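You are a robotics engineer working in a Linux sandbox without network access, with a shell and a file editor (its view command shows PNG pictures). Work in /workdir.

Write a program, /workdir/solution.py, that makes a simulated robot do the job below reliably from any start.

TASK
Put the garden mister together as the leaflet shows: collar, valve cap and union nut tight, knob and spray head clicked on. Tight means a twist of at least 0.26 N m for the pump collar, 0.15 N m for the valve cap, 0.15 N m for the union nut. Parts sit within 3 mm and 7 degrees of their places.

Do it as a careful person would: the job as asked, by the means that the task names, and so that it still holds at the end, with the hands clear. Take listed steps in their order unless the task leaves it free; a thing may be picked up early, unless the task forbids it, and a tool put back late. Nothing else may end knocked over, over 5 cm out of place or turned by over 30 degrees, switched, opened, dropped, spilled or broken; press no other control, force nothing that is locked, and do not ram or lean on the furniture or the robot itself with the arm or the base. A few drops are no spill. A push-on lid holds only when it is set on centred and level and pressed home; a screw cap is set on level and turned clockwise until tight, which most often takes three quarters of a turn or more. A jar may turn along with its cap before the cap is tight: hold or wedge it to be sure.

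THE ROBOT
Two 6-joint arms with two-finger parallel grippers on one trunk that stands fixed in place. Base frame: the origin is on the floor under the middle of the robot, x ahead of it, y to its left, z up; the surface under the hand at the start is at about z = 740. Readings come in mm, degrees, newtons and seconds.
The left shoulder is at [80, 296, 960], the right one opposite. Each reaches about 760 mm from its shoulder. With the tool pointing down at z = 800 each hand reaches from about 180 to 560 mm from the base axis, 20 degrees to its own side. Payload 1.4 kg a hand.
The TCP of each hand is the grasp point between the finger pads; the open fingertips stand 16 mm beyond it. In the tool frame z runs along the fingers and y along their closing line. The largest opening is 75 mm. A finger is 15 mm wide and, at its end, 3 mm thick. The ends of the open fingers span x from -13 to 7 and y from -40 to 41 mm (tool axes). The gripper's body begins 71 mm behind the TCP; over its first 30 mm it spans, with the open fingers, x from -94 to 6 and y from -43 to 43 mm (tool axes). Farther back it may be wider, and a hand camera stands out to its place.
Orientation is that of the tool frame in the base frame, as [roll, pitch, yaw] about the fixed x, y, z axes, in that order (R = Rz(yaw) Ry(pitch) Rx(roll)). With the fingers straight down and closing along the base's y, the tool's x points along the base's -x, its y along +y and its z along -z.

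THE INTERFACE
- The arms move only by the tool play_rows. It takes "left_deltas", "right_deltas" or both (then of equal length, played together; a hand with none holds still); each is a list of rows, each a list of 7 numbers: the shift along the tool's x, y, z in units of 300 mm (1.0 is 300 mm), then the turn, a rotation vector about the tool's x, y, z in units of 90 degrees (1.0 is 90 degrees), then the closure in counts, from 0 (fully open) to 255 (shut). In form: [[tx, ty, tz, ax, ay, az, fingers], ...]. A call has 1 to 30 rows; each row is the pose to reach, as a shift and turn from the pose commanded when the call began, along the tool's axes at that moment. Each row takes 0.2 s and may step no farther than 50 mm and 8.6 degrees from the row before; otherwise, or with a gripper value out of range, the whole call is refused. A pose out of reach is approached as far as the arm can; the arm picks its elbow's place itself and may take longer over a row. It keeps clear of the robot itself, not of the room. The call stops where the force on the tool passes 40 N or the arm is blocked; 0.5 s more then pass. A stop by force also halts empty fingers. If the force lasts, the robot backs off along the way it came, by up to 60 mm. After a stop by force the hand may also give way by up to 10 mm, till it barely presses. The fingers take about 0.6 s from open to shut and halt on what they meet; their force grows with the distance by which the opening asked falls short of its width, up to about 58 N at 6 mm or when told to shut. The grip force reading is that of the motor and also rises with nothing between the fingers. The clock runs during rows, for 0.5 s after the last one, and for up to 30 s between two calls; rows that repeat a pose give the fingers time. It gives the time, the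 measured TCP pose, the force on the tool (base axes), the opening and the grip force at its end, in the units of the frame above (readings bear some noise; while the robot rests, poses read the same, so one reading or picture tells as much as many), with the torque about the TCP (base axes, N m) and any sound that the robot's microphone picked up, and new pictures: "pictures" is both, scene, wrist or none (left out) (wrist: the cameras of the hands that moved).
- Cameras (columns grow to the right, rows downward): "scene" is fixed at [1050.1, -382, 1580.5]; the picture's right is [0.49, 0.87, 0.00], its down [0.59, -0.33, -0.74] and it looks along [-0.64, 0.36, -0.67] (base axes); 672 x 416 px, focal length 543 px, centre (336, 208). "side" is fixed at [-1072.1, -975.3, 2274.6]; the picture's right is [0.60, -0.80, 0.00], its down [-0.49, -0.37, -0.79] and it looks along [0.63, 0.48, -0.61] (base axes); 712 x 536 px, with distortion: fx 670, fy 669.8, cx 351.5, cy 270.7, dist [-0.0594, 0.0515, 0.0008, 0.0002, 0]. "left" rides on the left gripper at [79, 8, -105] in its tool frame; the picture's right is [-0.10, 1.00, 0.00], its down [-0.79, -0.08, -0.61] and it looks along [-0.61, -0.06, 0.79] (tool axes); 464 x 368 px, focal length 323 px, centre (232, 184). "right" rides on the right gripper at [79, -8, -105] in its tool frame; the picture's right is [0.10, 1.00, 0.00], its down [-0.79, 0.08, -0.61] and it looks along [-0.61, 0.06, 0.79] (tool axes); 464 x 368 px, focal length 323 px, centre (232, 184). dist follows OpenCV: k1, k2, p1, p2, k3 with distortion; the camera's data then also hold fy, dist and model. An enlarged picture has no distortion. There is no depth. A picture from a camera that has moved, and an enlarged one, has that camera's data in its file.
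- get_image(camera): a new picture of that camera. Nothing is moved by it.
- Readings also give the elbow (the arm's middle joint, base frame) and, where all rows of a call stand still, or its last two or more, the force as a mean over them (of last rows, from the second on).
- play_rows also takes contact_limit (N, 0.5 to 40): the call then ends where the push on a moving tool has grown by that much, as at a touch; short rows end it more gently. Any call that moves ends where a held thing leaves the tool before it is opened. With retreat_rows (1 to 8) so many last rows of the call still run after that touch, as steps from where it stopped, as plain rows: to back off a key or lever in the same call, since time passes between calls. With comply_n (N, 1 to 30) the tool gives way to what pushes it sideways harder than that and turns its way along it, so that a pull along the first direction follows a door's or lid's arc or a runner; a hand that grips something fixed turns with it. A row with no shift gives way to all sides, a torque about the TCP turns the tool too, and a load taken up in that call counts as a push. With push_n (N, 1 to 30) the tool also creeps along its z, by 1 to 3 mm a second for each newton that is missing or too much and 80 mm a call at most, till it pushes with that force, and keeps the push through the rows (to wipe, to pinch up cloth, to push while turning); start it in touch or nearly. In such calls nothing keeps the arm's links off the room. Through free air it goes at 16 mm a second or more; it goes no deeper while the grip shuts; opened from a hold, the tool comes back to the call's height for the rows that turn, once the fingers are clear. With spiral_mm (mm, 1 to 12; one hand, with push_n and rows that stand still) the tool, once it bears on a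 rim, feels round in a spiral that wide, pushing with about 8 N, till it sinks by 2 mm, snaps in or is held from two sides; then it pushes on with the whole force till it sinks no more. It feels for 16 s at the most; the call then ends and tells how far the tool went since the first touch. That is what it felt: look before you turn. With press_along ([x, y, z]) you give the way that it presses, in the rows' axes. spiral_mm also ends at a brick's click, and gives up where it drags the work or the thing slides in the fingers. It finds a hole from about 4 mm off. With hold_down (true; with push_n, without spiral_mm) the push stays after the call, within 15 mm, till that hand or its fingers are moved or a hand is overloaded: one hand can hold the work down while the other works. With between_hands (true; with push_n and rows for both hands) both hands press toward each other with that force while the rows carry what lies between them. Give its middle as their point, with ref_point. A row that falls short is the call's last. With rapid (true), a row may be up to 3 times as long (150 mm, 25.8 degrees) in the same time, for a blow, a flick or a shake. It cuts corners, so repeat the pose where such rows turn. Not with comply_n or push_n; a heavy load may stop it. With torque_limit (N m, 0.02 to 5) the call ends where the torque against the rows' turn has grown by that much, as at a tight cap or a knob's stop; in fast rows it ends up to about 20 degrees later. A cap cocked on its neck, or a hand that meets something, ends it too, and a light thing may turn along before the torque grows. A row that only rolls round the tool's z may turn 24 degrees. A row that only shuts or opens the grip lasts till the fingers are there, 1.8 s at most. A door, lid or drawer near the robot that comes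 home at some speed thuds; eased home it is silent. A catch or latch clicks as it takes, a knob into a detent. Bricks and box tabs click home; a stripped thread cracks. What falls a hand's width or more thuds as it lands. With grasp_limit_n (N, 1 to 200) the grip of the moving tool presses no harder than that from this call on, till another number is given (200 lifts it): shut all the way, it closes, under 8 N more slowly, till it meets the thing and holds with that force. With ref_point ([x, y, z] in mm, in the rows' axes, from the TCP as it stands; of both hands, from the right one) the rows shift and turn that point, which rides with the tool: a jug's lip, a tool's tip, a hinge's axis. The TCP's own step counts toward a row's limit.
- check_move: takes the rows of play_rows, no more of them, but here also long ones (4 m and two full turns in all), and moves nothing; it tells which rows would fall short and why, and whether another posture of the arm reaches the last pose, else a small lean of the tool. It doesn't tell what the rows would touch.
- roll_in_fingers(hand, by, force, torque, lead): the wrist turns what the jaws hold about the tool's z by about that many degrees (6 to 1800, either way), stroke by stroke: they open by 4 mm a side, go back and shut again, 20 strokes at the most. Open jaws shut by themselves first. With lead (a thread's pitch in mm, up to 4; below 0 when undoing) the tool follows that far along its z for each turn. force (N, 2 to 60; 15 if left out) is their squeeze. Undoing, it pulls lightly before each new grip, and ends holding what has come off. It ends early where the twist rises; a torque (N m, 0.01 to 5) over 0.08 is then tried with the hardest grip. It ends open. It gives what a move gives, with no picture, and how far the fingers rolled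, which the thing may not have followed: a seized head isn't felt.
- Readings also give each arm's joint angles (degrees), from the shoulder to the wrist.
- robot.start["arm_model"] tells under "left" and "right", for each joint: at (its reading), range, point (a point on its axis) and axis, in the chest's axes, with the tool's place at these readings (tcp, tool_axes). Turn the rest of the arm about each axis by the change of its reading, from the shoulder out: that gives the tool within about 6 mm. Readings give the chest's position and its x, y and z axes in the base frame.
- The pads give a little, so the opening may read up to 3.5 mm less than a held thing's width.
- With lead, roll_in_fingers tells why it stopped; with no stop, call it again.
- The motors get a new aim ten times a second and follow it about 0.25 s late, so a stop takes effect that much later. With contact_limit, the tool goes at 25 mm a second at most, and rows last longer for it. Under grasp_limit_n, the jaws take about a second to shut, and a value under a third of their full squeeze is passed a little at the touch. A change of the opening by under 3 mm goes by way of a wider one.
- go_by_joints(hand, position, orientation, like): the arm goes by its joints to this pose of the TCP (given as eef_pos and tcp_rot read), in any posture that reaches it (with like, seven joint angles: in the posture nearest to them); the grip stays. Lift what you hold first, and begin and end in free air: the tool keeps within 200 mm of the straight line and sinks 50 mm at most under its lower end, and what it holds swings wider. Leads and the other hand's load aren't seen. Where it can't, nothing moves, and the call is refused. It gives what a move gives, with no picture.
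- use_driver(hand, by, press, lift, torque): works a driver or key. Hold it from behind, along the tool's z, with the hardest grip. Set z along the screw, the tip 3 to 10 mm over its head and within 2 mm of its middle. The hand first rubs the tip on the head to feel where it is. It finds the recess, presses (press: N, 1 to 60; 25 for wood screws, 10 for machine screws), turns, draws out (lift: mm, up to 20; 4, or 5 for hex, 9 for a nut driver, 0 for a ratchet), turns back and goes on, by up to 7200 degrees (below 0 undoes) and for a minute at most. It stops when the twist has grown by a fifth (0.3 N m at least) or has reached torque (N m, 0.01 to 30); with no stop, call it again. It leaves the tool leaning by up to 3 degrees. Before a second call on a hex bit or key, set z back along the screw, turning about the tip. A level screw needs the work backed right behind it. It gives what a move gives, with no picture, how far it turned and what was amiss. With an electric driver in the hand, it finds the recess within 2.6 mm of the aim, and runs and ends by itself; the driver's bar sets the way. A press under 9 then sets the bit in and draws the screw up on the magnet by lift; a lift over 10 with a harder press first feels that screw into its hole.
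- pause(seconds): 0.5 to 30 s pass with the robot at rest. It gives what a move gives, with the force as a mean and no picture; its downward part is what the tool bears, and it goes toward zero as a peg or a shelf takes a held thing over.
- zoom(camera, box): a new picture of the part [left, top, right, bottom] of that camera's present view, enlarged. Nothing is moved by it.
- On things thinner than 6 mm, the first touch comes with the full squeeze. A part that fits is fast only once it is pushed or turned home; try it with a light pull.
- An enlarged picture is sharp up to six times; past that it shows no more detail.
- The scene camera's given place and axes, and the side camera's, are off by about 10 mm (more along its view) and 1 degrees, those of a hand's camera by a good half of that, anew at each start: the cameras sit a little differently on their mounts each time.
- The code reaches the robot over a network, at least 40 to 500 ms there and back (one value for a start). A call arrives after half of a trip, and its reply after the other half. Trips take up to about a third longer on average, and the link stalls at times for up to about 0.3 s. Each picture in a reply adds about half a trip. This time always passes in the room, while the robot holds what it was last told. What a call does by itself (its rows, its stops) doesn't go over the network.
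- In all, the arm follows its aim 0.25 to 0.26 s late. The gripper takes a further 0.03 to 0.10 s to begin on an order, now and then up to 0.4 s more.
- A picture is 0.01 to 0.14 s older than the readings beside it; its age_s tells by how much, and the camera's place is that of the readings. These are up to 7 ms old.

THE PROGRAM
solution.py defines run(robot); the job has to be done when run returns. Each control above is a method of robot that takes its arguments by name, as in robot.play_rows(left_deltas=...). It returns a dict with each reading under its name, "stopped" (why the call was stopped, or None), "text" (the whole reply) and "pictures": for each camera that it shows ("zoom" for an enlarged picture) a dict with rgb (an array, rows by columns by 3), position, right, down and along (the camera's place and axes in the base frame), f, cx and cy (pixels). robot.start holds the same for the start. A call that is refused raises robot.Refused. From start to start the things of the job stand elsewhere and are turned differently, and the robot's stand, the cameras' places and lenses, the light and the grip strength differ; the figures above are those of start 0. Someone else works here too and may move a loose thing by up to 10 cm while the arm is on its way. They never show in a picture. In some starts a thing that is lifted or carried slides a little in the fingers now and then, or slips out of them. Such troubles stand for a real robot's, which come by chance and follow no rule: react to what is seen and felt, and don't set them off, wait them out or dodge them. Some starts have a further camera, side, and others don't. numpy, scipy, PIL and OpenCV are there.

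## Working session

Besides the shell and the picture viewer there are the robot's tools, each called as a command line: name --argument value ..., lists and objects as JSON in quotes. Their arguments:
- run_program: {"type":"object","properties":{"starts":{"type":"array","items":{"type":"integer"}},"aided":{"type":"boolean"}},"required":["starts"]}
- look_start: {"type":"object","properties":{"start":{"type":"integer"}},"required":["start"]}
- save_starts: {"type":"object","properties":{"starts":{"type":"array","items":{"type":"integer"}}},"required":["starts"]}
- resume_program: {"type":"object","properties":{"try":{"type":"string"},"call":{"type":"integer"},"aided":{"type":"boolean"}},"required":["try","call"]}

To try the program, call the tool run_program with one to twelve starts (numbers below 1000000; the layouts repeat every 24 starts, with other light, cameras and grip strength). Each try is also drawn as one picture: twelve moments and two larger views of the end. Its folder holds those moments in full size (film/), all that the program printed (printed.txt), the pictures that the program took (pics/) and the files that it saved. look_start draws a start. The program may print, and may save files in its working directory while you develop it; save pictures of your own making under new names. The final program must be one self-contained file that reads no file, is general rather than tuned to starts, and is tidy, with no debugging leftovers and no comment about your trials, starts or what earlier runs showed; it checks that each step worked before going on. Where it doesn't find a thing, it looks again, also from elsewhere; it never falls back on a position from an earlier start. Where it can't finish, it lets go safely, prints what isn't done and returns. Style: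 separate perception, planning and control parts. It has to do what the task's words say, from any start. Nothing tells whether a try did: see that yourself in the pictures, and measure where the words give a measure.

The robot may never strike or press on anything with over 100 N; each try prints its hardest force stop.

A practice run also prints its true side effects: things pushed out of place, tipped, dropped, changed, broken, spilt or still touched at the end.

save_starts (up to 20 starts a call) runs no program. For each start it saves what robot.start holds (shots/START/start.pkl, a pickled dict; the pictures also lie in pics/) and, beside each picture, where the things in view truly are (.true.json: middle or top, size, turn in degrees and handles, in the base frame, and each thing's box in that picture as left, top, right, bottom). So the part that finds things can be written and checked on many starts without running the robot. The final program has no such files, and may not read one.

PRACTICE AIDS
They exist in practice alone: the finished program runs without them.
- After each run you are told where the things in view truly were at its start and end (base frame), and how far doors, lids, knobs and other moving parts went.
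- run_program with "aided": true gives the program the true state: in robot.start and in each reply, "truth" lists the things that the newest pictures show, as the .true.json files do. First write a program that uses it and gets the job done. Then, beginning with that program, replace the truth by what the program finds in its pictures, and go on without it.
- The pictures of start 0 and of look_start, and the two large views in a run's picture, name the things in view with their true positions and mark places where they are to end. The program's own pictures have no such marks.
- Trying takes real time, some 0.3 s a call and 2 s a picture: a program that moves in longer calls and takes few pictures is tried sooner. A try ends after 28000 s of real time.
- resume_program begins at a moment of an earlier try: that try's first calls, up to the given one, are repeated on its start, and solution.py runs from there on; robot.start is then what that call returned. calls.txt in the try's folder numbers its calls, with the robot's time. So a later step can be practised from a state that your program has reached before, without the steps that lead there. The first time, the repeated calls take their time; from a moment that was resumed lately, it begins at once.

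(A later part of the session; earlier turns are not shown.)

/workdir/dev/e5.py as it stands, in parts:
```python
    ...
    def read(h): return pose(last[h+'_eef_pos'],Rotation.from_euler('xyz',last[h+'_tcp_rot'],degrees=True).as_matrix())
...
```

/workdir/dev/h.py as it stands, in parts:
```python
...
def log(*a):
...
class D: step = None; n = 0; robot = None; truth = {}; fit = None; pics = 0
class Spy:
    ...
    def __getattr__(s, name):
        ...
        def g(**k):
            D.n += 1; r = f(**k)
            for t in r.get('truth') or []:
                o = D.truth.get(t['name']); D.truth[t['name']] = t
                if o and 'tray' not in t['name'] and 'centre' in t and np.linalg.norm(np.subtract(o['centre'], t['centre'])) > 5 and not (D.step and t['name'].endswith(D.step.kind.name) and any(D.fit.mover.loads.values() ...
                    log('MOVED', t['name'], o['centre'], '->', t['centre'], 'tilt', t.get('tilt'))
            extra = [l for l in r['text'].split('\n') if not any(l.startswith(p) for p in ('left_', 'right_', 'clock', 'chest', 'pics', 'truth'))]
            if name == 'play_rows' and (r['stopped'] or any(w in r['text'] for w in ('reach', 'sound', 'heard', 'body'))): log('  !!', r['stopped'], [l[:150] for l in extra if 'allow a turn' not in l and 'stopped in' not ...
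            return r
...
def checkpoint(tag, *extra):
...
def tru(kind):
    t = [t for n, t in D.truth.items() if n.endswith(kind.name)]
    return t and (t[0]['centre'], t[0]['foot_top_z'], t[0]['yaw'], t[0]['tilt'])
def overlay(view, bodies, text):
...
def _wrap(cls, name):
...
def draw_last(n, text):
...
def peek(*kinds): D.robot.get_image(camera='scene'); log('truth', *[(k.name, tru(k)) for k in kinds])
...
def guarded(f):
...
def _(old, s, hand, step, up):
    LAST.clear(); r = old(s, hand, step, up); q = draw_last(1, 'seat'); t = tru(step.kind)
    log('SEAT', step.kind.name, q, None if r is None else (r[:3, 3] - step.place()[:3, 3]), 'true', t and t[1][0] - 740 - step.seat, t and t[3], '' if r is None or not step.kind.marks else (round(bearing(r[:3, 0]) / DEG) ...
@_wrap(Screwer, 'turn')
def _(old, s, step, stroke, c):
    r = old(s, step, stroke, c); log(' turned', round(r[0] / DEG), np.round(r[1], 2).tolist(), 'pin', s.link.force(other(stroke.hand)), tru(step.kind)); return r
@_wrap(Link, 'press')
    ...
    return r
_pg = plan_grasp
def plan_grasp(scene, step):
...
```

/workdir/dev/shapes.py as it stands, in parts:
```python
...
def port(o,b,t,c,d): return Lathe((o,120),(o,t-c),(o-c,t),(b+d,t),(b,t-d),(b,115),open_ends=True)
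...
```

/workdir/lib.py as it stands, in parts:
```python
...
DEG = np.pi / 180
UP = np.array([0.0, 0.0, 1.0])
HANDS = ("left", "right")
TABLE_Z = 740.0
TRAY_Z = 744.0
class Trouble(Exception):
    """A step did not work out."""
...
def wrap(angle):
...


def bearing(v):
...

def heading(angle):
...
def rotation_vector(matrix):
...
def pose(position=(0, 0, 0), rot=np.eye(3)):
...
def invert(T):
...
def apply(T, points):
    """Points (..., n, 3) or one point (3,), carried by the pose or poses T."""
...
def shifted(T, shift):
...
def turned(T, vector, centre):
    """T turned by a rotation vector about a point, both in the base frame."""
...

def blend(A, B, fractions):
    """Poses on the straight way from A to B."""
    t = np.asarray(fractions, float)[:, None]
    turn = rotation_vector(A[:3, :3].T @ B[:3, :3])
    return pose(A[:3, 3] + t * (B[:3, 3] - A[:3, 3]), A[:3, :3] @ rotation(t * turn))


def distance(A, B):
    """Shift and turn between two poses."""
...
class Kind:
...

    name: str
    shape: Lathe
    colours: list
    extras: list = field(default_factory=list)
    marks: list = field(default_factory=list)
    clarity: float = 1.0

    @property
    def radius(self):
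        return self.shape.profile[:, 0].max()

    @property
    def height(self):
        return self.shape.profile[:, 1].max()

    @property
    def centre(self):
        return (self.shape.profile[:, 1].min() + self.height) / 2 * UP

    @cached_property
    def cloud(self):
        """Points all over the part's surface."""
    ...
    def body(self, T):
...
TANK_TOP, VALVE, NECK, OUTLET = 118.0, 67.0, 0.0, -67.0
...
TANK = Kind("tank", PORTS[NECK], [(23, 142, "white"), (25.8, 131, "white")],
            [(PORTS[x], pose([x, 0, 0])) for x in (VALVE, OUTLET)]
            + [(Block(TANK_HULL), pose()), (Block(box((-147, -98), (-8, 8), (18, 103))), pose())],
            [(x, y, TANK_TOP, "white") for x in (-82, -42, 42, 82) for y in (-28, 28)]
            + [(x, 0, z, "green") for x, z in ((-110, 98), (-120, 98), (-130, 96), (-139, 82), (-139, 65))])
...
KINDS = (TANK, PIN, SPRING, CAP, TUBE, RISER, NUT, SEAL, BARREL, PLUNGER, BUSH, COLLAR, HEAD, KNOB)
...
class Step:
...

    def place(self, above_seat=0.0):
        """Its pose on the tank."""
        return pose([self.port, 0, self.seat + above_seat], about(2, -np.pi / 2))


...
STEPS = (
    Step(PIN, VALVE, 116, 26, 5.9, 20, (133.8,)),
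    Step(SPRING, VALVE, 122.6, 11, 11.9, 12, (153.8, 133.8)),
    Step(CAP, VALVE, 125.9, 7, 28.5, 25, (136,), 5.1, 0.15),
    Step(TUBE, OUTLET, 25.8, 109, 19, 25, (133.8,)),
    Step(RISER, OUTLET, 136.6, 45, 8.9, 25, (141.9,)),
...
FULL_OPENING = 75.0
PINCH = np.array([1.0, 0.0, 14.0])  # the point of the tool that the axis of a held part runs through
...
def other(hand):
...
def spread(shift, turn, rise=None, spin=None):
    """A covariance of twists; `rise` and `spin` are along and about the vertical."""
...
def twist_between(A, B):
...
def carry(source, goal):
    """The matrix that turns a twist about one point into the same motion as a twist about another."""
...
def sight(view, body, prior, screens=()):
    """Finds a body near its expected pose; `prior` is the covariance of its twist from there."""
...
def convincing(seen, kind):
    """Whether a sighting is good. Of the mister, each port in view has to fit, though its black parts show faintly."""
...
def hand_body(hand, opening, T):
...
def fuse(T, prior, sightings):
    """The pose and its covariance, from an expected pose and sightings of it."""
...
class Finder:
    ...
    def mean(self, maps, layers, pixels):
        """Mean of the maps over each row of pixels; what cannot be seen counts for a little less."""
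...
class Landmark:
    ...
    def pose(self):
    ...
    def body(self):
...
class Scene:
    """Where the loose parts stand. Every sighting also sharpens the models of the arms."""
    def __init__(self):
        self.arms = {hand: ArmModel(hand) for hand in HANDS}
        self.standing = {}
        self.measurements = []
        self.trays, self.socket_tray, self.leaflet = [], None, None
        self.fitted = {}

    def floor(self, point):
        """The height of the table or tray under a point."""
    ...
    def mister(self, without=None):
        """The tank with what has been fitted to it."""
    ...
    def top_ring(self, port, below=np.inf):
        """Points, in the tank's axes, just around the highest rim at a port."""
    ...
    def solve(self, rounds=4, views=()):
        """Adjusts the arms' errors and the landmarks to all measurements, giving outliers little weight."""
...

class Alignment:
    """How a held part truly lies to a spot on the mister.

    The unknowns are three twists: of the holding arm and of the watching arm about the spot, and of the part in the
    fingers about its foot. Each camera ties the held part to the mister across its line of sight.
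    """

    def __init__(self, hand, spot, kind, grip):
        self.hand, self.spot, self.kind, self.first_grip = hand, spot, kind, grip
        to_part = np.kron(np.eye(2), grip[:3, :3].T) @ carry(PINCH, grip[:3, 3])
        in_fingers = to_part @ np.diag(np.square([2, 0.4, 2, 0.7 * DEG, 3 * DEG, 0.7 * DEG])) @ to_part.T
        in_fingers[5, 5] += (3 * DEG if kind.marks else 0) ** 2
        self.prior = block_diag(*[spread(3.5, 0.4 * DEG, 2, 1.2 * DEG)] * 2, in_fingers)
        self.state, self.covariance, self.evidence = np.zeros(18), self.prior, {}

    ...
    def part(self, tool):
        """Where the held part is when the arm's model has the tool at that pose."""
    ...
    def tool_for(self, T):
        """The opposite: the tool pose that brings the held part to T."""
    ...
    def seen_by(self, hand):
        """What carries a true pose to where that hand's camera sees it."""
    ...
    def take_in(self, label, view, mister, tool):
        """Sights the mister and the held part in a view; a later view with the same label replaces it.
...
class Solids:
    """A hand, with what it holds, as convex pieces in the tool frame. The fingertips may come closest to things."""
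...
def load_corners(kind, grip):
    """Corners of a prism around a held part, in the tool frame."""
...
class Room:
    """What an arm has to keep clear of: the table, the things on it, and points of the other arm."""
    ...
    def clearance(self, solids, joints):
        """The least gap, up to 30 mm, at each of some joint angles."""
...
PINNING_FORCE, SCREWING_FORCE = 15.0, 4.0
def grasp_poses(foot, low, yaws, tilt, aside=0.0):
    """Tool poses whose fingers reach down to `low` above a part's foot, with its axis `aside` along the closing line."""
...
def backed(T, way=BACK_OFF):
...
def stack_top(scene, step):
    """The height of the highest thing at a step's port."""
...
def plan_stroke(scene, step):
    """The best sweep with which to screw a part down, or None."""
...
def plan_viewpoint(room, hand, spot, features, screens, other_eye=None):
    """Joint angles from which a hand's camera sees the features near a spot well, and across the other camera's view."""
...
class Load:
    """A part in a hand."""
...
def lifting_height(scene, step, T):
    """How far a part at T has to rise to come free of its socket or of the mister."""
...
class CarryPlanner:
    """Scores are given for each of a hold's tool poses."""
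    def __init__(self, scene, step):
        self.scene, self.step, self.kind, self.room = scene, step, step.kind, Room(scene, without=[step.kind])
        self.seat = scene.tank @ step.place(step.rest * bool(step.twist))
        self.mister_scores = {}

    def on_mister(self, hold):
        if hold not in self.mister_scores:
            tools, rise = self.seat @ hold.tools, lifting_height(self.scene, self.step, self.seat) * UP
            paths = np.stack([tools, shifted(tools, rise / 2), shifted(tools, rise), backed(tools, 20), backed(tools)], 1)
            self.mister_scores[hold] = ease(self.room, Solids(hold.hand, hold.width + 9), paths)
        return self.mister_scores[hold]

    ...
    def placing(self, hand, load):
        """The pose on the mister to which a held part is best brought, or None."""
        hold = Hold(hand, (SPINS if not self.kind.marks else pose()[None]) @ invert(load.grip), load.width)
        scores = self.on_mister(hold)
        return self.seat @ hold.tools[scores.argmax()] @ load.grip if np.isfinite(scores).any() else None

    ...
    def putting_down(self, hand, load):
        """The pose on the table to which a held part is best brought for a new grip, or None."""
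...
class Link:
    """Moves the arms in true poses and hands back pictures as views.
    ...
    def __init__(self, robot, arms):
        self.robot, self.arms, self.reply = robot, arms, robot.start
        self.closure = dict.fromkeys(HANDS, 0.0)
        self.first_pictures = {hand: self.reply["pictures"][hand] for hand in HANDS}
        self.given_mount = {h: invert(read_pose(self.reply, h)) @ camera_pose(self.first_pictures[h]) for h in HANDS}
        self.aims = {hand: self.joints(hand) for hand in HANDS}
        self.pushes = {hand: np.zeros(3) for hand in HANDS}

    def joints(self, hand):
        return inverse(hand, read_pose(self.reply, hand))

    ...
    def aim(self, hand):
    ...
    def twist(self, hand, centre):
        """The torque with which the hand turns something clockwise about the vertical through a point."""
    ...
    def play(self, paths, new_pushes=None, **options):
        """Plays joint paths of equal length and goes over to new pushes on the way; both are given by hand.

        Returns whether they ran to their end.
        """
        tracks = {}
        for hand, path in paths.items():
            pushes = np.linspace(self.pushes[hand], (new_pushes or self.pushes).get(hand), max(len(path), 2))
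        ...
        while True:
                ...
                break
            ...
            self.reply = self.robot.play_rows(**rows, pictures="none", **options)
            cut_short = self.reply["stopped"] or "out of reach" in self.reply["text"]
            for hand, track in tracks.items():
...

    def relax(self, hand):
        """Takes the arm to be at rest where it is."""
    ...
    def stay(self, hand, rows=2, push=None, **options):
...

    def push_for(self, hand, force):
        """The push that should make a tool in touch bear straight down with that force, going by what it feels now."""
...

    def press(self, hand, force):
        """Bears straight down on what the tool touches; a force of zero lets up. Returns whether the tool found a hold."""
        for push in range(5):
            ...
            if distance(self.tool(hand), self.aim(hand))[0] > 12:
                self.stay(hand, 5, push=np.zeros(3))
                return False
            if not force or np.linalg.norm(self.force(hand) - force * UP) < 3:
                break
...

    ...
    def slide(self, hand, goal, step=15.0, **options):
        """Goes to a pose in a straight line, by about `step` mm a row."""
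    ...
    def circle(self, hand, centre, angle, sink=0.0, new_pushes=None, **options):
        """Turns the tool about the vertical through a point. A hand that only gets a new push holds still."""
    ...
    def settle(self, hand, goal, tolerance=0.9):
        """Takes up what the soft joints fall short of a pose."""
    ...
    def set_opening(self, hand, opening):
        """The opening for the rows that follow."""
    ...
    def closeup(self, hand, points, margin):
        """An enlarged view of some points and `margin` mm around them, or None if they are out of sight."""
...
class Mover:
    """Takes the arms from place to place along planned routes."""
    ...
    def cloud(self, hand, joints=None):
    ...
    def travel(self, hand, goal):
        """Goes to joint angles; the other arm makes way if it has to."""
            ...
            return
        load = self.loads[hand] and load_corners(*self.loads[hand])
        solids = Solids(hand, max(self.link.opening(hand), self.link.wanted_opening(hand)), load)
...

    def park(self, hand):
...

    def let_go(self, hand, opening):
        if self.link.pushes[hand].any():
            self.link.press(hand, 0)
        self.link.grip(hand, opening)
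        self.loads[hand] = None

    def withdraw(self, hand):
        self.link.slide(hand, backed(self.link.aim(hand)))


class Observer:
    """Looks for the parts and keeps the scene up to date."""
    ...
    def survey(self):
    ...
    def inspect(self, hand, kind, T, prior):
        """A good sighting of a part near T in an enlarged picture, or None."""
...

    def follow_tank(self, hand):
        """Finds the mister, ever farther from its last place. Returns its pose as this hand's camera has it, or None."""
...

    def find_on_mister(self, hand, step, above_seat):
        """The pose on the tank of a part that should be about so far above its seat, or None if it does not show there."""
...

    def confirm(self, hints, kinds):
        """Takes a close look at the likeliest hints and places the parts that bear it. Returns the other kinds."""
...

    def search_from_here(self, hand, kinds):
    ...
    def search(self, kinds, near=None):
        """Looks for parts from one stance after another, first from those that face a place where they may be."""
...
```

```bash
cd /workdir; python3 - <<'E'
def sub(p,a,b,n=1):
    p='/workdir/src/'+p; s=open(p).read(); assert s.count(a)>=1,(p,a); open(p,'w').write(s.replace(a,b) if n==0 else s.replace(a,b,n))
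sub('k_control.py','''        self.pushes = {hand: np.zeros(3) for hand in HANDS}

''','''        self.pushes = {hand: np.zeros(3) for hand in HANDS}
        self.clicks = 0

''')
sub('k_control.py','''            cut_short = self''','''            self.clicks += "click" in self.reply["text"]
            cut_short = self''')
sub('k_control.py','''    def push_for(''','''    def let_up(self, hand):
        """Takes the strain off an arm, if there is any, and leaves it where it is."""
        shift, turn = distance(self.tool(hand), self.aim(hand))
        if self.pushes[hand].any() or shift > 2.5 or turn > 1.5 * DEG:
            self.play({hand: np.linspace(self.aims[hand], self.joints(hand), 5)[1:]}, {hand: np.zeros(3)})

    def push_for(''')
sub('k_control.py','''touches; a force of zero lets up. Returns''','''touches. Returns''')
sub('k_control.py','''                self.stay(hand, 5, push=np.zeros(3))
                return False
            if not force or np''','''                self.let_up(hand)
                return False
            if np''')
sub('l_look.py','''        load = self.loads[hand] and load_corners(*self.loads[hand])''','''        load = self.loads[hand] and load_corners(self.loads[hand].kind, self.loads[hand].grip)''')
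sub('l_look.py','''    def let_go(self, hand, opening):
        if self.link.pushes[hand].any():
            self.link.press(hand, 0)
        self.link.grip(hand, opening)
        self.loads[hand] = None

    def withdraw(self, hand):
        self.link.slide(hand, backed(self.link.aim(hand)))
''','''    def grips(self, hand, width):
        """Whether the shut fingers have something of that width between them."""
        return max(width - 5, 1.5) < self.link.opening(hand) < width + 3

    def let_go(self, hand, opening):
        self.link.let_up(hand)
        self.link.grip(hand, min(opening, FULL_OPENING))
        self.loads[hand] = None

    def withdraw(self, hand):
        self.link.slide(hand, backed(self.link.aim(hand)))

    def lift(self, hand, height):
        self.link.let_up(hand)
        return self.link.slide(hand, shifted(self.link.aim(hand), height * UP), step=10)
''')
sub('l_look.py','''    def follow_tank(self, hand):''','''    def locate(self, hand, kind, T):
        """The pose of a loose part that should stand at T, as this hand's camera has it."""
        for doubt in (3.5, 9):
            prior = spread(doubt, 0.5 * DEG, 1.2, 1.2 * doubt * DEG if kind.marks else 1e-3)
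            if seen := self.inspect(hand, kind, T, prior):
                found = fuse(T, prior, [seen])[0]
                if distance(T, found)[0] < 9 and T[2, 3] < TRAY_Z + 15:
                    self.scene.note(kind, seen)
                return levelled(found, T, kind.centre)
        del self.scene.standing[kind]
        self.scene.lost_at = T[:3, 3]
        self.search_from_here(hand, [kind])
        raise Trouble(f"the {kind.name} is not where it was")

    def check_load(self, hand):
        """Measures how a held part lies in the fingers, in which it may have slid."""
        load, tool = self.mover.loads[hand], self.link.tool(hand)
        T, found = tool @ load.grip, []
        view = self.link.closeup(hand, apply(T, load.kind.cloud), 10)
        lever = carry(apply(tool, PINCH), T[:3, 3]) @ np.kron(np.eye(2), tool[:3, :3])
        for doubts, handicap in ((GRIP_DOUBT, 0), (SLIDE_DOUBT, 0.08)):
            prior = lever @ np.diag(np.square(doubts)) @ lever.T
            seen = view and sight(view, load.kind.body(T), prior)
            if convincing(seen, load.kind):
                found.append((seen.quality - handicap, fuse(T, prior, [seen])[0]))
        load.grip = invert(tool) @ max(found, key=lambda f: f[0], default=(0, T))[1]
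        return load

    def face(self, hand, port):
        """Brings a free hand's camera to where it sees the top of a port. Returns whether there is such a place."""
        ring = apply(self.scene.tank, self.scene.top_ring(port))
        if not self.mover.loads[other(hand)]:
            self.mover.park(other(hand))
        joints = plan_viewpoint(self.mover.room(hand), hand, ring.mean(0), [ring], [self.scene.mister()])
        if joints is not None:
            self.link.set_opening(hand, 3)
            self.mover.travel(hand, joints)
        return joints is not None

    def find_tank(self):
        for hand in HANDS:
            if not self.mover.loads[hand] and self.face(hand, NECK) and self.follow_tank(hand) is not None:
                return
        self.search([TANK], self.scene.tank[:3, 3])

    def follow_tank(self, hand):''')
sub('l_look.py','''    def confirm(self''','''    def seats(self, hand, step, above_seat):
        """Yields the poses in which a part shows on the mister: to a hand from where it is, then from new places."""
        for looker, from_here in ((hand, True), (other(hand), False), (hand, False)):
            if from_here or self.face(looker, step.port):
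                seat = self.find_on_mister(looker, step, above_seat)
                if seat is not None:
                    yield seat

    def confirm(self''')
sub('a_geometry.py','''def blend(''','''def levelled(T, like, point):
    """T tipped about one of its points till it leans as another pose does."""
    return turned(T, np.cross(T[:3, :3] @ like[2, :3], UP), apply(T, point))


def blend(''')
sub('f_scene.py','''        self.fitted = {}
''','''        self.fitted = {}
        self.lost_at = None
''')
sub('f_scene.py','''class Alignment:''','''GRIP_DOUBT = np.r_[2, 0.4, 2, np.array([0.7, 3, 0.7]) * DEG]  # of a part in the fingers, as a twist in the tool's axes
SLIDE_DOUBT = np.r_[5, 1.5, 5, np.array([5, 12, 9]) * DEG]


class Alignment:''')
sub('f_scene.py','np.diag(np.square([2, 0.4, 2, 0.7 * DEG, 3 * DEG, 0.7 * DEG]))','np.diag(np.square(GRIP_DOUBT))')
sub('i_carry.py','''    def on_mister(self, hold):''','''    def on_mister(self, hold, least_gap=1.5):''')
sub('i_carry.py','Solids(hold.hand, hold.width + 9), paths)','Solids(hold.hand, hold.width + 9), paths, least_gap)')
sub('i_carry.py','''        scores = self.on_mister(hold)
        return self.seat''','''        scores = self.on_mister(hold, -1)
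        return self.seat''')
sub('b_parts.py','''    def place(self, above''','''    @property
    def set_on(self):
        """How far above its seat it is let go."""
        return self.rest if self.twist else 0

    def place(self, above''')
sub('i_carry.py','step.place(step.rest * bool(step.twist))','step.place(step.set_on)')
E
cat > src/m_skills.py <<'E'


# ======================================================================================
# Control: taking a part and fitting it
# ======================================================================================

NUDGES = [np.zeros(3)] * 2 + list(1.1 * heading(np.arange(6) * 2 * np.pi / 3 + np.arange(6) // 3 * np.pi / 3))


class Fitter:
    """Each skill ends with the hands in free air, also when it gives up."""

    def __init__(self, observer):
        self.observer, self.link, self.scene, self.mover = observer, observer.link, observer.scene, observer.mover

    def approach(self, kind, taking):
        """Brings the open fingers around a loose part, with a last look on the way. Returns the part's pose."""
        link, hand, T = self.link, taking.hand, self.scene.standing[kind].pose
        link.set_opening(hand, taking.opening)
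        self.mover.travel(hand, self.scene.arms[hand].joints(backed(T @ taking.tool)))
        T = self.observer.locate(hand, kind, T)
        link.slide(hand, backed(T @ taking.tool, 25))
        if not self.observer.inspect(hand, kind, T, spread(1.2, 0.5 * DEG, spin=2 * DEG if kind.marks else 1e-3)):
            link.slide(hand, backed(T @ taking.tool))
            T = self.observer.locate(hand, kind, T)
            link.slide(hand, backed(T @ taking.tool, 25))
        link.slide(hand, T @ taking.tool, step=7)
        link.settle(hand, T @ taking.tool)
        return T

    def pick(self, step, taking):
        link, scene, kind, hand = self.link, self.scene, step.kind, taking.hand
        T = self.approach(kind, taking)
        link.grip(hand, 0, grasp_limit_n=step.squeeze)
        if not self.mover.grips(hand, taking.width):
            self.mover.let_go(hand, taking.opening)
            self.mover.withdraw(hand)
            raise Trouble(f"the fingers did not close on the {kind.name}")
        grip = invert(link.tool(hand)) @ T
        grip[1, 3] -= apply(grip @ taking.tool, PINCH)[1]
        self.mover.loads[hand] = Load(kind, grip, taking.width, taking.final)
        del scene.standing[kind]
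        if not self.mover.lift(hand, lifting_height(scene, step, T)):
            raise Trouble(f"the {kind.name} did not come up")
        scene.solve()

    def put_down(self, hand, T):
        """Stands the held part on the table at T."""
        link, scene, load = self.link, self.scene, self.mover.loads[hand]
        self.mover.travel(hand, scene.arms[hand].joints(shifted(T, 30 * UP) @ invert(load.grip)))
        tool = T @ invert(self.observer.check_load(hand).grip)
        link.slide(hand, shifted(tool, 6 * UP), step=8)
        link.settle(hand, shifted(tool, 6 * UP))
        link.slide(hand, shifted(link.aim(hand), -9 * UP), step=2, contact_limit=6)
        self.mover.let_go(hand, load.width + 12)
        self.mover.withdraw(hand)
        scene.place(load.kind, T)
        self.observer.locate(hand, load.kind, T)
        scene.solve()

    def watch(self, helper, step, hand, tool_poses):
        """Brings the free hand's camera to where it sees the held part meet the mister."""
        scene, load = self.scene, self.mover.loads[hand]
        spot = apply(scene.tank, [step.port, 0, step.gates[0]])
        mouth = apply(scene.tank, scene.top_ring(step.port, step.gates[0] + 1))
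        held = load.kind.body(tool_poses[0] @ load.grip)
        foot = apply(held.pose, load.kind.cloud[load.kind.cloud[:, 2] < 12][::3])
        other_arm = np.concatenate([self.mover.cloud(hand, q) for q in scene.arms[hand].joints(np.array(tool_poses))])
        screens = [scene.mister(), held, hand_body(hand, load.width, tool_poses[0])]
        eye = (tool_poses[0] @ scene.arms[hand].mount)[:3, 3]
        joints = plan_viewpoint(Room(scene, (), other_arm), helper, spot, [mouth, foot], screens, eye)
        if joints is not None:
            self.link.set_opening(helper, 3)
            self.mover.travel(helper, joints)
        return joints is not None

    def look_at_fit(self, alignment, hands, height=None):
        """Looks at where the held part's foot meets the mister, at about that height, or else at the whole of both."""
        link, scene, kind = self.link, self.scene, alignment.kind
        found = []
        for hand in hands:
            tool = link.tool(alignment.hand)
            if height is None:
                points = np.concatenate([apply(scene.tank, TANK.cloud[TANK.cloud[:, 2] > TANK_TOP + 1]),
                                         apply(alignment.part(tool), kind.cloud)])
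            else:
                ring = np.append(alignment.spot[:2], height - 5) + max(kind.radius, 12) * heading(np.arange(8) * np.pi / 4)
                points = np.concatenate([ring, ring - 16 * UP, apply(alignment.part(tool), kind.cloud[kind.cloud[:, 2] < 28])])
            view = link.closeup(hand, apply(alignment.seen_by(hand), points), 6)
            found.append(alignment.take_in(height, view, scene.mister(), tool) if view else [False, False])
        if not np.any(found, 0).all():
            raise Trouble(f"the {kind.name} and the tank do not show as expected")

    def align(self, alignment, hands, goal):
        """Brings the held part to a pose on the mister, as both cameras see it."""
        link, hand = self.link, alignment.hand
        for _ in range(4):
            tool = alignment.tool_for(goal)
            link.slide(hand, tool, step=8)
            link.settle(hand, tool)
            self.look_at_fit(alignment, hands, goal[2, 3])
            shift, turn = distance(alignment.part(link.tool(hand)), goal)
            if shift < 1.2 and turn < 1.5 * DEG:
                break
        link.settle(hand, alignment.tool_for(goal), 0.7)

    def sink(self, alignment, height):
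        """Lowers the held part's foot to a height. Returns by how much it falls short."""
        link, hand = self.link, alignment.hand

        def excess():
            return alignment.part(link.tool(hand))[2, 3] - TABLE_Z - height

        link.slide(hand, shifted(link.aim(hand), -excess() * UP), step=3 if excess() < 20 else 5, contact_limit=9)
        return excess() + 0.3 * max(link.force(hand)[2] - 1.5, 0)

    def insert(self, step, hand, rot):
        """Lowers the held part into its place, turned so."""
        link, scene, load = self.link, self.scene, self.mover.loads[hand]
        top = stack_top(scene, step)

        def above(height):
            return pose(apply(scene.tank, [step.port, 0, height]), rot)

        tools = [above(height) @ invert(load.grip) for height in (step.gates[0] + 8, top + 25, step.seat)]
        self.mover.travel(hand, scene.arms[hand].joints(tools[1]))
        hands = [hand, other(hand)] if self.watch(other(hand), step, hand, tools + [backed(tools[2])]) else [hand]
        alignment = Alignment(hand, above(step.gates[0])[:3, 3], load.kind, self.observer.check_load(hand).grip)
        self.look_at_fit(alignment, hands)
        if top > step.gates[0] + 1:
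            link.slide(hand, alignment.tool_for(above(top + 8)), step=8)
        end = step.seat + step.rest - 1
        for gate in step.gates:
            for nudge in NUDGES:
                self.align(alignment, hands, shifted(above(gate + 5), nudge))
                if self.sink(alignment, max(gate - 5, end)) < 3:
                    break
                link.slide(hand, alignment.tool_for(above(gate + 6)), step=5)
            else:
                raise Trouble(f"the {load.kind.name} does not go in")
        if step.gates[-1] - 5 > end:
            self.sink(alignment, end)

    def click(self, step, hand):
        """Presses the held part home, ever harder."""
        clicks = self.link.clicks
        for force in (8, 14, 20, 26, 32):
            self.link.press(hand, force)
            if self.link.clicks > clicks:
                return

    def fit(self, step, hand, rot):
        """Sets the held part in its place and lets it go."""
        load = self.mover.loads[hand]
        try:
            self.insert(step, hand, rot)
        except Trouble:
            self.mover.lift(hand, max(TABLE_Z + stack_top(self.scene, step) + 25 - (self.link.tool(hand) @ load.grip)[2, 3], 0))
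            raise
        if step.rest and not step.twist:
            self.click(step, hand)
        self.mover.let_go(hand, load.width + 9)
        self.mover.withdraw(hand)
        self.scene.fitted[step.kind] = step.place(step.set_on)
E
cat > src/n_screw.py <<'E'


# ======================================================================================
# Control: screwing
# ======================================================================================

SCREWING_SQUEEZE = 45.0
THREAD_DOUBT = 95 * DEG  # a part may begin to resist that long before it should be tight


class Thread:
    """How far a part has been screwed down, and the twists it took beyond what the joints' friction reads as."""

    def __init__(self, step, above_seat):
        self.step, self.to_go = step, above_seat / step.pitch
        self.idle, self.twists, self.wary = [0.05], [0.0], 0

    def note(self, angle, reading, stopped):
        self.to_go -= angle
        self.twists.append(reading - np.percentile(self.idle, 70))
        self.wary = 4 if stopped else self.wary - 1
        if self.to_go > THREAD_DOUBT and self.twists[-1] < 0.15:
            self.idle.append(reading)

    @property
    def resistance(self):
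        return self.twists[-1] if self.twists[-1] > 0.08 else 0.0

    @property
    def tight(self):
        """With half as much again as is needed, or with a little more for a long while."""
        needed, twists = self.step.twist, self.twists
        return (twists[-1] > 1.5 * needed + 0.04 and (twists[-2] > 0.08 or twists[-1] > 1.5 * needed + 0.2)
                or min(twists[-10:]) > needed + 0.04)

    @property
    def next_turn(self):
        if self.resistance:
            return 2.5 * DEG
        return 10 * DEG if self.wary > 0 else np.clip(self.to_go - THREAD_DOUBT, 10 * DEG, 65 * DEG)


class Screwer:
    """One hand pins the tank to the table; the other turns a part down its thread, stroke by stroke."""

    def __init__(self, observer):
        self.observer, self.link, self.scene, self.mover = observer, observer.link, observer.scene, observer.mover

    def locate_tank(self, hand):
        tank = self.observer.follow_tank(hand)
        if tank is None:
            raise Trouble("the tank does not show where it was")
        return tank

    def pin(self, pinning):
        link, scene, hand = self.link, self.scene, pinning.hand
        link.set_opening(hand, 0)
        self.mover.travel(hand, scene.arms[hand].joints(shifted(pinning.tool(scene.tank), 50 * UP)))
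        tool = pinning.tool(self.locate_tank(hand))
        link.slide(hand, shifted(tool, 6 * UP), step=10)
        link.settle(hand, shifted(tool, 6 * UP))
        free = link.force(hand)[2]
        for depth in range(1, 12, 2):
            if not link.slide(hand, shifted(tool, -depth * UP), step=2) or link.force(hand)[2] > free + 2.5:
                break
        link.relax(hand)
        self.keep_pinned(hand)

    def keep_pinned(self, hand):
        """Presses anew if a stop has ended the push."""
        link = self.link
        if distance(link.tool(hand), link.aim(hand))[0] > 15:
            raise Trouble("the hand slid off the tank")
        if link.force(hand)[2] < 0.5 * PINNING_FORCE:
            link.relax(hand)
            if not link.press(hand, PINNING_FORCE):
                raise Trouble("the hand finds no hold on the tank")

    def turn(self, thread, stroke):
        """Turns the gripped part clockwise through a stroke. Returns how far it turned.

        Once the part resists, the two hands push sideways against each other to keep the tank from turning along.
        """
        link, hand, helper, start = self.link, stroke.hand, stroke.pinning.hand, self.link.tool(stroke.hand)
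        centre = apply(start, PINCH)
        lever = (apply(link.tool(helper), PINCH) - centre) * [1, 1, 0]
        done, brace = 0.0, np.zeros(3)
        while (left := stroke.first_yaw - stroke.last_yaw - done) > 2 * DEG and not thread.tight:
            angle = min(thread.next_turn, left)
            more = 800 * thread.resistance * np.cross(UP, lever) / (lever @ lever) - brace
            pushes = {hand: link.pushes[hand] if thread.resistance else link.push_for(hand, SCREWING_FORCE), helper: link.pushes[helper]}
            whole = link.circle(hand, centre, -angle, thread.step.pitch * angle, {hand: pushes[hand] - more, helper: pushes[helper] + more},
                                torque_limit=0.25 if angle > 11 * DEG else 2.0)
            before, done = done, -wrap(bearing(link.tool(hand)[:3, 1]) - bearing(start[:3, 1]))
            thread.note(done - before, link.twist(hand, centre), bool(link.reply["stopped"]))
            brace = (brace + more) * whole
            if not whole and not link.reply["stopped"]:
                break
            self.keep_pinned(helper)
        if brace.any():
            link.play({hand: np.linspace(link.aims[hand], link.joints(hand), 4), helper: np.tile(link.aims[helper], (4, 1))},
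                      {hand: np.zeros(3), helper: link.pushes[helper] - brace})
        return done

    def run_down(self, step, stroke):
        """Grips, turns and lets go till the part is tight."""
        link, scene, kind, hand = self.link, self.scene, step.kind, stroke.hand
        thread, opening = Thread(step, scene.fitted[kind][2, 3] - step.seat), min(step.width + 12, FULL_OPENING)

        def tool_at(tank):
            return grasp_poses(apply(tank, scene.fitted[kind][:3, 3]), step.low, stroke.first_yaw, stroke.tilt)

        link.set_opening(hand, opening)
        self.mover.travel(hand, scene.arms[hand].joints(backed(tool_at(scene.tank))))
        try:
            while not thread.tight:
                if thread.to_go < -2 * np.pi:
                    raise Trouble(f"the {kind.name} does not get tight")
                tool = tool_at(self.locate_tank(hand))
                link.slide(hand, tool, step=12)
                link.settle(hand, tool)
                link.grip(hand, 0, grasp_limit_n=SCREWING_SQUEEZE)
                if not self.mover.grips(hand, step.width):
                    raise Trouble(f"the fingers did not close on the {kind.name}")
                self.keep_pinned(other(hand))
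                angle = self.turn(thread, stroke)
                scene.fitted[kind] = step.place(0 if thread.tight else max(thread.to_go * step.pitch, 0))
                if angle < 5 * DEG and not thread.resistance:
                    raise Trouble(f"the arm does not get round the {kind.name}")
                if not thread.tight:
                    self.mover.let_go(hand, opening)
                    link.circle(hand, apply(link.aim(hand), PINCH), angle)
        finally:
            self.mover.let_go(hand, opening)
            self.mover.withdraw(hand)

    def screw(self, step):
        """Returns the hand that did the turning, which still faces the part."""
        stroke = plan_stroke(self.scene, step)
        if not stroke:
            raise Trouble(f"no hand can turn the {step.kind.name}")
        self.mover.park(stroke.hand)
        try:
            self.pin(stroke.pinning)
            self.run_down(step, stroke)
        finally:
            self.unpin(stroke)
        return stroke.hand

    def unpin(self, stroke):
        link, helper = self.link, stroke.pinning.hand
        if distance(link.tool(helper), stroke.pinning.tool(self.scene.tank))[0] < 40:
            link.let_up(helper)
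            room, solids = self.mover.room(helper), Solids(helper, 0)
            way = self.scene.arms[helper].joints(shifted(link.aim(helper), np.outer([15, 30, 50], UP)))
            if room.clearance(solids, way).min() < 4:
                self.mover.park(stroke.hand)
            self.mover.lift(helper, 50)
E
cat > src/p_job.py <<'E'


# ======================================================================================
# The job
# ======================================================================================

MOST_TROUBLES = 7


def sits_well(step, seat, above_seat):
    """Whether a pose on the mister is the right one. It cannot be too low, so that is put down to the picture."""
    off = twist_between(step.place(above_seat), seat)
    return off[2] < 2.5 and np.hypot(*off[:2]) < 3.5 and np.linalg.norm(off[3:]) < 6 * DEG


class Job:
    """Works through the leaflet. What comes next follows from where the part is: lost, loose, held or on the mister."""

    def __init__(self, robot):
        self.scene = Scene()
        self.link = Link(robot, self.scene.arms)
        self.mover = Mover(self.link, self.scene)
        self.observer = Observer(self.link, self.scene, self.mover)
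        self.fitter, self.screwer = Fitter(self.observer), Screwer(self.observer)
        self.done = []
        self.hand = HANDS[0]  # the one that was last at work
        self.takings = 0      # how often the present part has been taken

    def find(self, step):
        if self.observer.search([step.kind], self.scene.lost_at):
            if not self.takings or next(self.observer.seats(self.hand, step, step.set_on), None) is None:
                raise Trouble(f"the {step.kind.name} is nowhere to be seen")
            self.scene.fitted[step.kind] = step.place(step.set_on)

    def take(self, step):
        taking = plan_taking(self.scene, step, choosy=not self.takings)
        if not taking or self.takings > 6:
            raise Trouble(f"there is no way to bring the {step.kind.name} to the mister")
        self.hand = taking.hand
        self.fitter.pick(step, taking)
        self.takings += 1

    def deliver(self, step):
        planner, load = CarryPlanner(self.scene, step), self.observer.check_load(self.hand)
        goal = planner.placing(self.hand, load) if load.final else None
        if goal is None:
            self.put_down(planner)
        else:
            self.fitter.fit(step, self.hand, goal[:3, :3])

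    def put_down(self, planner):
        goal = planner.putting_down(self.hand, self.mover.loads[self.hand])
        if goal is None:
            raise Trouble(f"there is no place to put the {planner.kind.name} down")
        self.fitter.put_down(self.hand, goal)

    def check_seat(self, step):
        """Looks at a part on the mister. If it has come off, or sits badly and can be taken again, it counts as loose."""
        scene, kind, seat = self.scene, step.kind, None
        above_seat = scene.fitted[kind][2, 3] - step.seat
        for seat in self.observer.seats(self.hand, step, above_seat):
            if sits_well(step, seat, above_seat):
                return
        if step.twist and above_seat < step.rest - 0.5:
            if seat is not None and seat[2, 3] > step.seat + above_seat + 2.5:
                scene.fitted[kind] = step.place(min(seat[2, 3] - step.seat, step.rest - 1))
                raise Trouble(f"the {kind.name} has not gone down its thread")
        elif self.takings < 3 and (seat is not None or not self.observer.search([kind], scene.tank[:3, 3])):
            del scene.fitted[kind]
            if seat is not None:
                scene.place(kind, scene.tank @ seat)
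            raise Trouble(f"the {kind.name} does not sit in its place")

    def finish(self, step):
        self.check_seat(step)
        if step.twist:
            self.hand = self.screwer.screw(step)
            self.check_seat(step)
        self.done.append(step)

    def advance(self, step):
        if self.mover.loads[self.hand]:
            self.deliver(step)
        elif step.kind in self.scene.fitted:
            self.finish(step)
        elif step.kind in self.scene.standing:
            self.take(step)
        else:
            self.find(step)

    def recover(self):
        """Notices a part that has left the fingers, and looks for the tank if that may be to blame."""
        hand, load = self.hand, self.mover.loads[self.hand]
        if load:
            self.link.stay(hand, 4)
            if not self.mover.grips(hand, load.width):
                self.scene.lost_at = np.append(self.link.tool(hand)[:2, 3], TABLE_Z)
                self.mover.let_go(hand, load.width + 9)
        if load or self.scene.fitted.keys() - {step.kind for step in self.done}:
            self.observer.find_tank()

    def complete(self, step):
        self.takings, troubles = 0, 0
        while step not in self.done:
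            try:
                if troubles % 1:
                    troubles += 0.5
                    self.recover()
                self.advance(step)
            except Trouble as trouble:
                print(f"Trouble: {trouble}.")
                troubles = int(troubles) + 0.5
                if troubles > MOST_TROUBLES:
                    raise
E
python3 - <<'E'
p='/workdir/src/p_job.py'; s=open(p).read()
i=s.index('    def complete(self, step):')
s=s[:i]+'''    def complete(self, step):
        self.takings = 0
        for attempt in range(ATTEMPTS):
            try:
                if attempt:
                    self.recover()
                while step not in self.done:
                    self.advance(step)
                return
            except Trouble as trouble:
                print(f"Trouble: {trouble}.")
        raise Trouble(f"the {step.kind.name} could not be fitted")

    def stand_down(self, step):
        """Puts down what is still held and takes both arms away."""
        if self.mover.loads[self.hand]:
            self.put_down(CarryPlanner(self.scene, step))
        for hand in (self.hand, other(self.hand)):
            self.mover.park(hand)


def run(robot):
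    job, step = Job(robot), STEPS[0]
    try:
        job.observer.survey()
        for step in STEPS:
            job.complete(step)
    except (Trouble, robot.Refused) as trouble:
        print(f"Giving up: {trouble}.")
    try:
        job.stand_down(step)
    except (Trouble, robot.Refused) as trouble:
        print(f"The arms could not be cleared away: {trouble}.")
    left = [step.kind.name for step in STEPS if step not in job.done]
    print(f"Not done: {', '.join(left)}." if left else "The mister is put together.")
'''
s=s.replace('MOST_TROUBLES = 7','ATTEMPTS = 7')
open(p,'w').write(s)
p='/workdir/dev/h.py'; s=open(p).read()
s=s[:s.index('_pg = plan_grasp')]+'''_pg = plan_taking
def plan_taking(scene, step, choosy):
    g = _pg(scene, step, choosy); log('=====', step.kind.name, g and (g.hand, round(np.arccos(-g.tool[2,2]) / DEG), round(np.arcsin(g.tool[2,1]) / DEG), round(float(g.score), 1), g.final)); return g
@_wrap(Observer, 'check_load')
def _(old, s, hand):
    LAST.clear(); g = s.mover.loads[hand].grip; r = old(s, hand); d = r.grip @ invert(g)
    log(' load', r.kind.name, draw_last(2, 'load'), apply(d, PINCH) - PINCH, rotation_vector(d[:3, :3]) / DEG, 'w', s.link.opening(hand), 'true', tru(r.kind)); return r
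_init = Trouble.__init__
def _ti(s, *a): _init(s, *a); log('TROUBLE', *a, D.step and tru(D.step.kind))
Trouble.__init__ = _ti
@_wrap(Job, 'complete')
def _(old, s, step):
    D.step = step; t = time.time(); old(s, step); log('DONE', step.kind.name, f'{time.time() - t:.0f}s', 'clock', s.link.reply.get('clock'), 'tank', tru(TANK)[::2]); checkpoint(step.kind.name.split()[-1])
@_wrap(Job, '__init__')
def _(old, s, robot):
    for t in robot.start.get('truth') or []: D.truth[t['name']] = t
    D.robot = robot if isinstance(robot, Spy) else Spy(robot); old(s, D.robot); D.fit = s
@_wrap(Observer, 'survey')
def _(old, s):
    old(s); log('missing', [k.name for k in KINDS if k not in s.scene.standing], 'tank', tru(TANK)[::2]); checkpoint('survey')
run = guarded(run)
'''
s=s.replace('''def _(old, s, step, stroke, c):
    r = old(s, step, stroke, c); log(' turned', round(r[0] / DEG), np.round(r[1], 2).tolist(), 'pin', s.link.force(other(stroke.hand)), tru(step.kind)); return r''','''def _(old, s, th, stroke):
    n = len(th.twists); r = old(s, th, stroke); log(' turned', round(r / DEG), 'to go', round(th.to_go / DEG), np.round(th.twists[n:], 2).tolist(), f'idle {np.percentile(th.idle, 70):.2f}', 'pin', s.link.force(other(stroke.hand))); return r''')
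s=s.replace("('reach', 'sound', 'heard', 'body')","('reach', 'sound', 'heard', 'body', 'click', 'thud', 'crack')")
s=s.replace("    return t and (t[0]['centre'], t[0]['foot_top_z'], t[0]['yaw'], t[0]['tilt'])","    return t and (t[0]['centre'], t[0]['foot_top_z'], t[0]['yaw'], t[0]['tilt']) or ()")
s=s.replace("'true', t and t[1][0] - 740 - step.seat, t and t[3], '' if r is None or not step.kind.marks else","'true', t and round(t[1][0] - 740 - step.seat, 1), t and t[3], '' if r is None or not step.kind.marks or not t else")
open(p,'w').write(s)
E
cat > dev/x7.py <<'E'
# no screwing: picks, relays, insertions and clicks only
def _noscrew(s, step): return D.fit.hand
Screwer.screw = _noscrew
@_wrap(Job, 'finish')
def _(old, s, step):
    s.check_seat(step); s.done.append(step)
@_wrap(Fitter, 'click')
def _(old, s, step, hand):
    peek(step.kind); old(s, step, hand); log('CLICKED', s.link.clicks); peek(step.kind)
E
./build.sh dev/h.py dev/x7.py && python3 -c "import solution" && rm -f log.txt; python3 -m pyflakes lib.py 2>/dev/null | head
```

```text
(no output)
```

```bash
cd /workdir; tail -5 solution.py; ls runs | tail -2
```

```text
def _(old, s, step):
    s.check_seat(step); s.done.append(step)
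@_wrap(Fitter, 'click')
def _(old, s, step, hand):
    peek(step.kind); old(s, step, hand); log('CLICKED', s.link.clicks); peek(step.kind)
031_start5
031_start7
```

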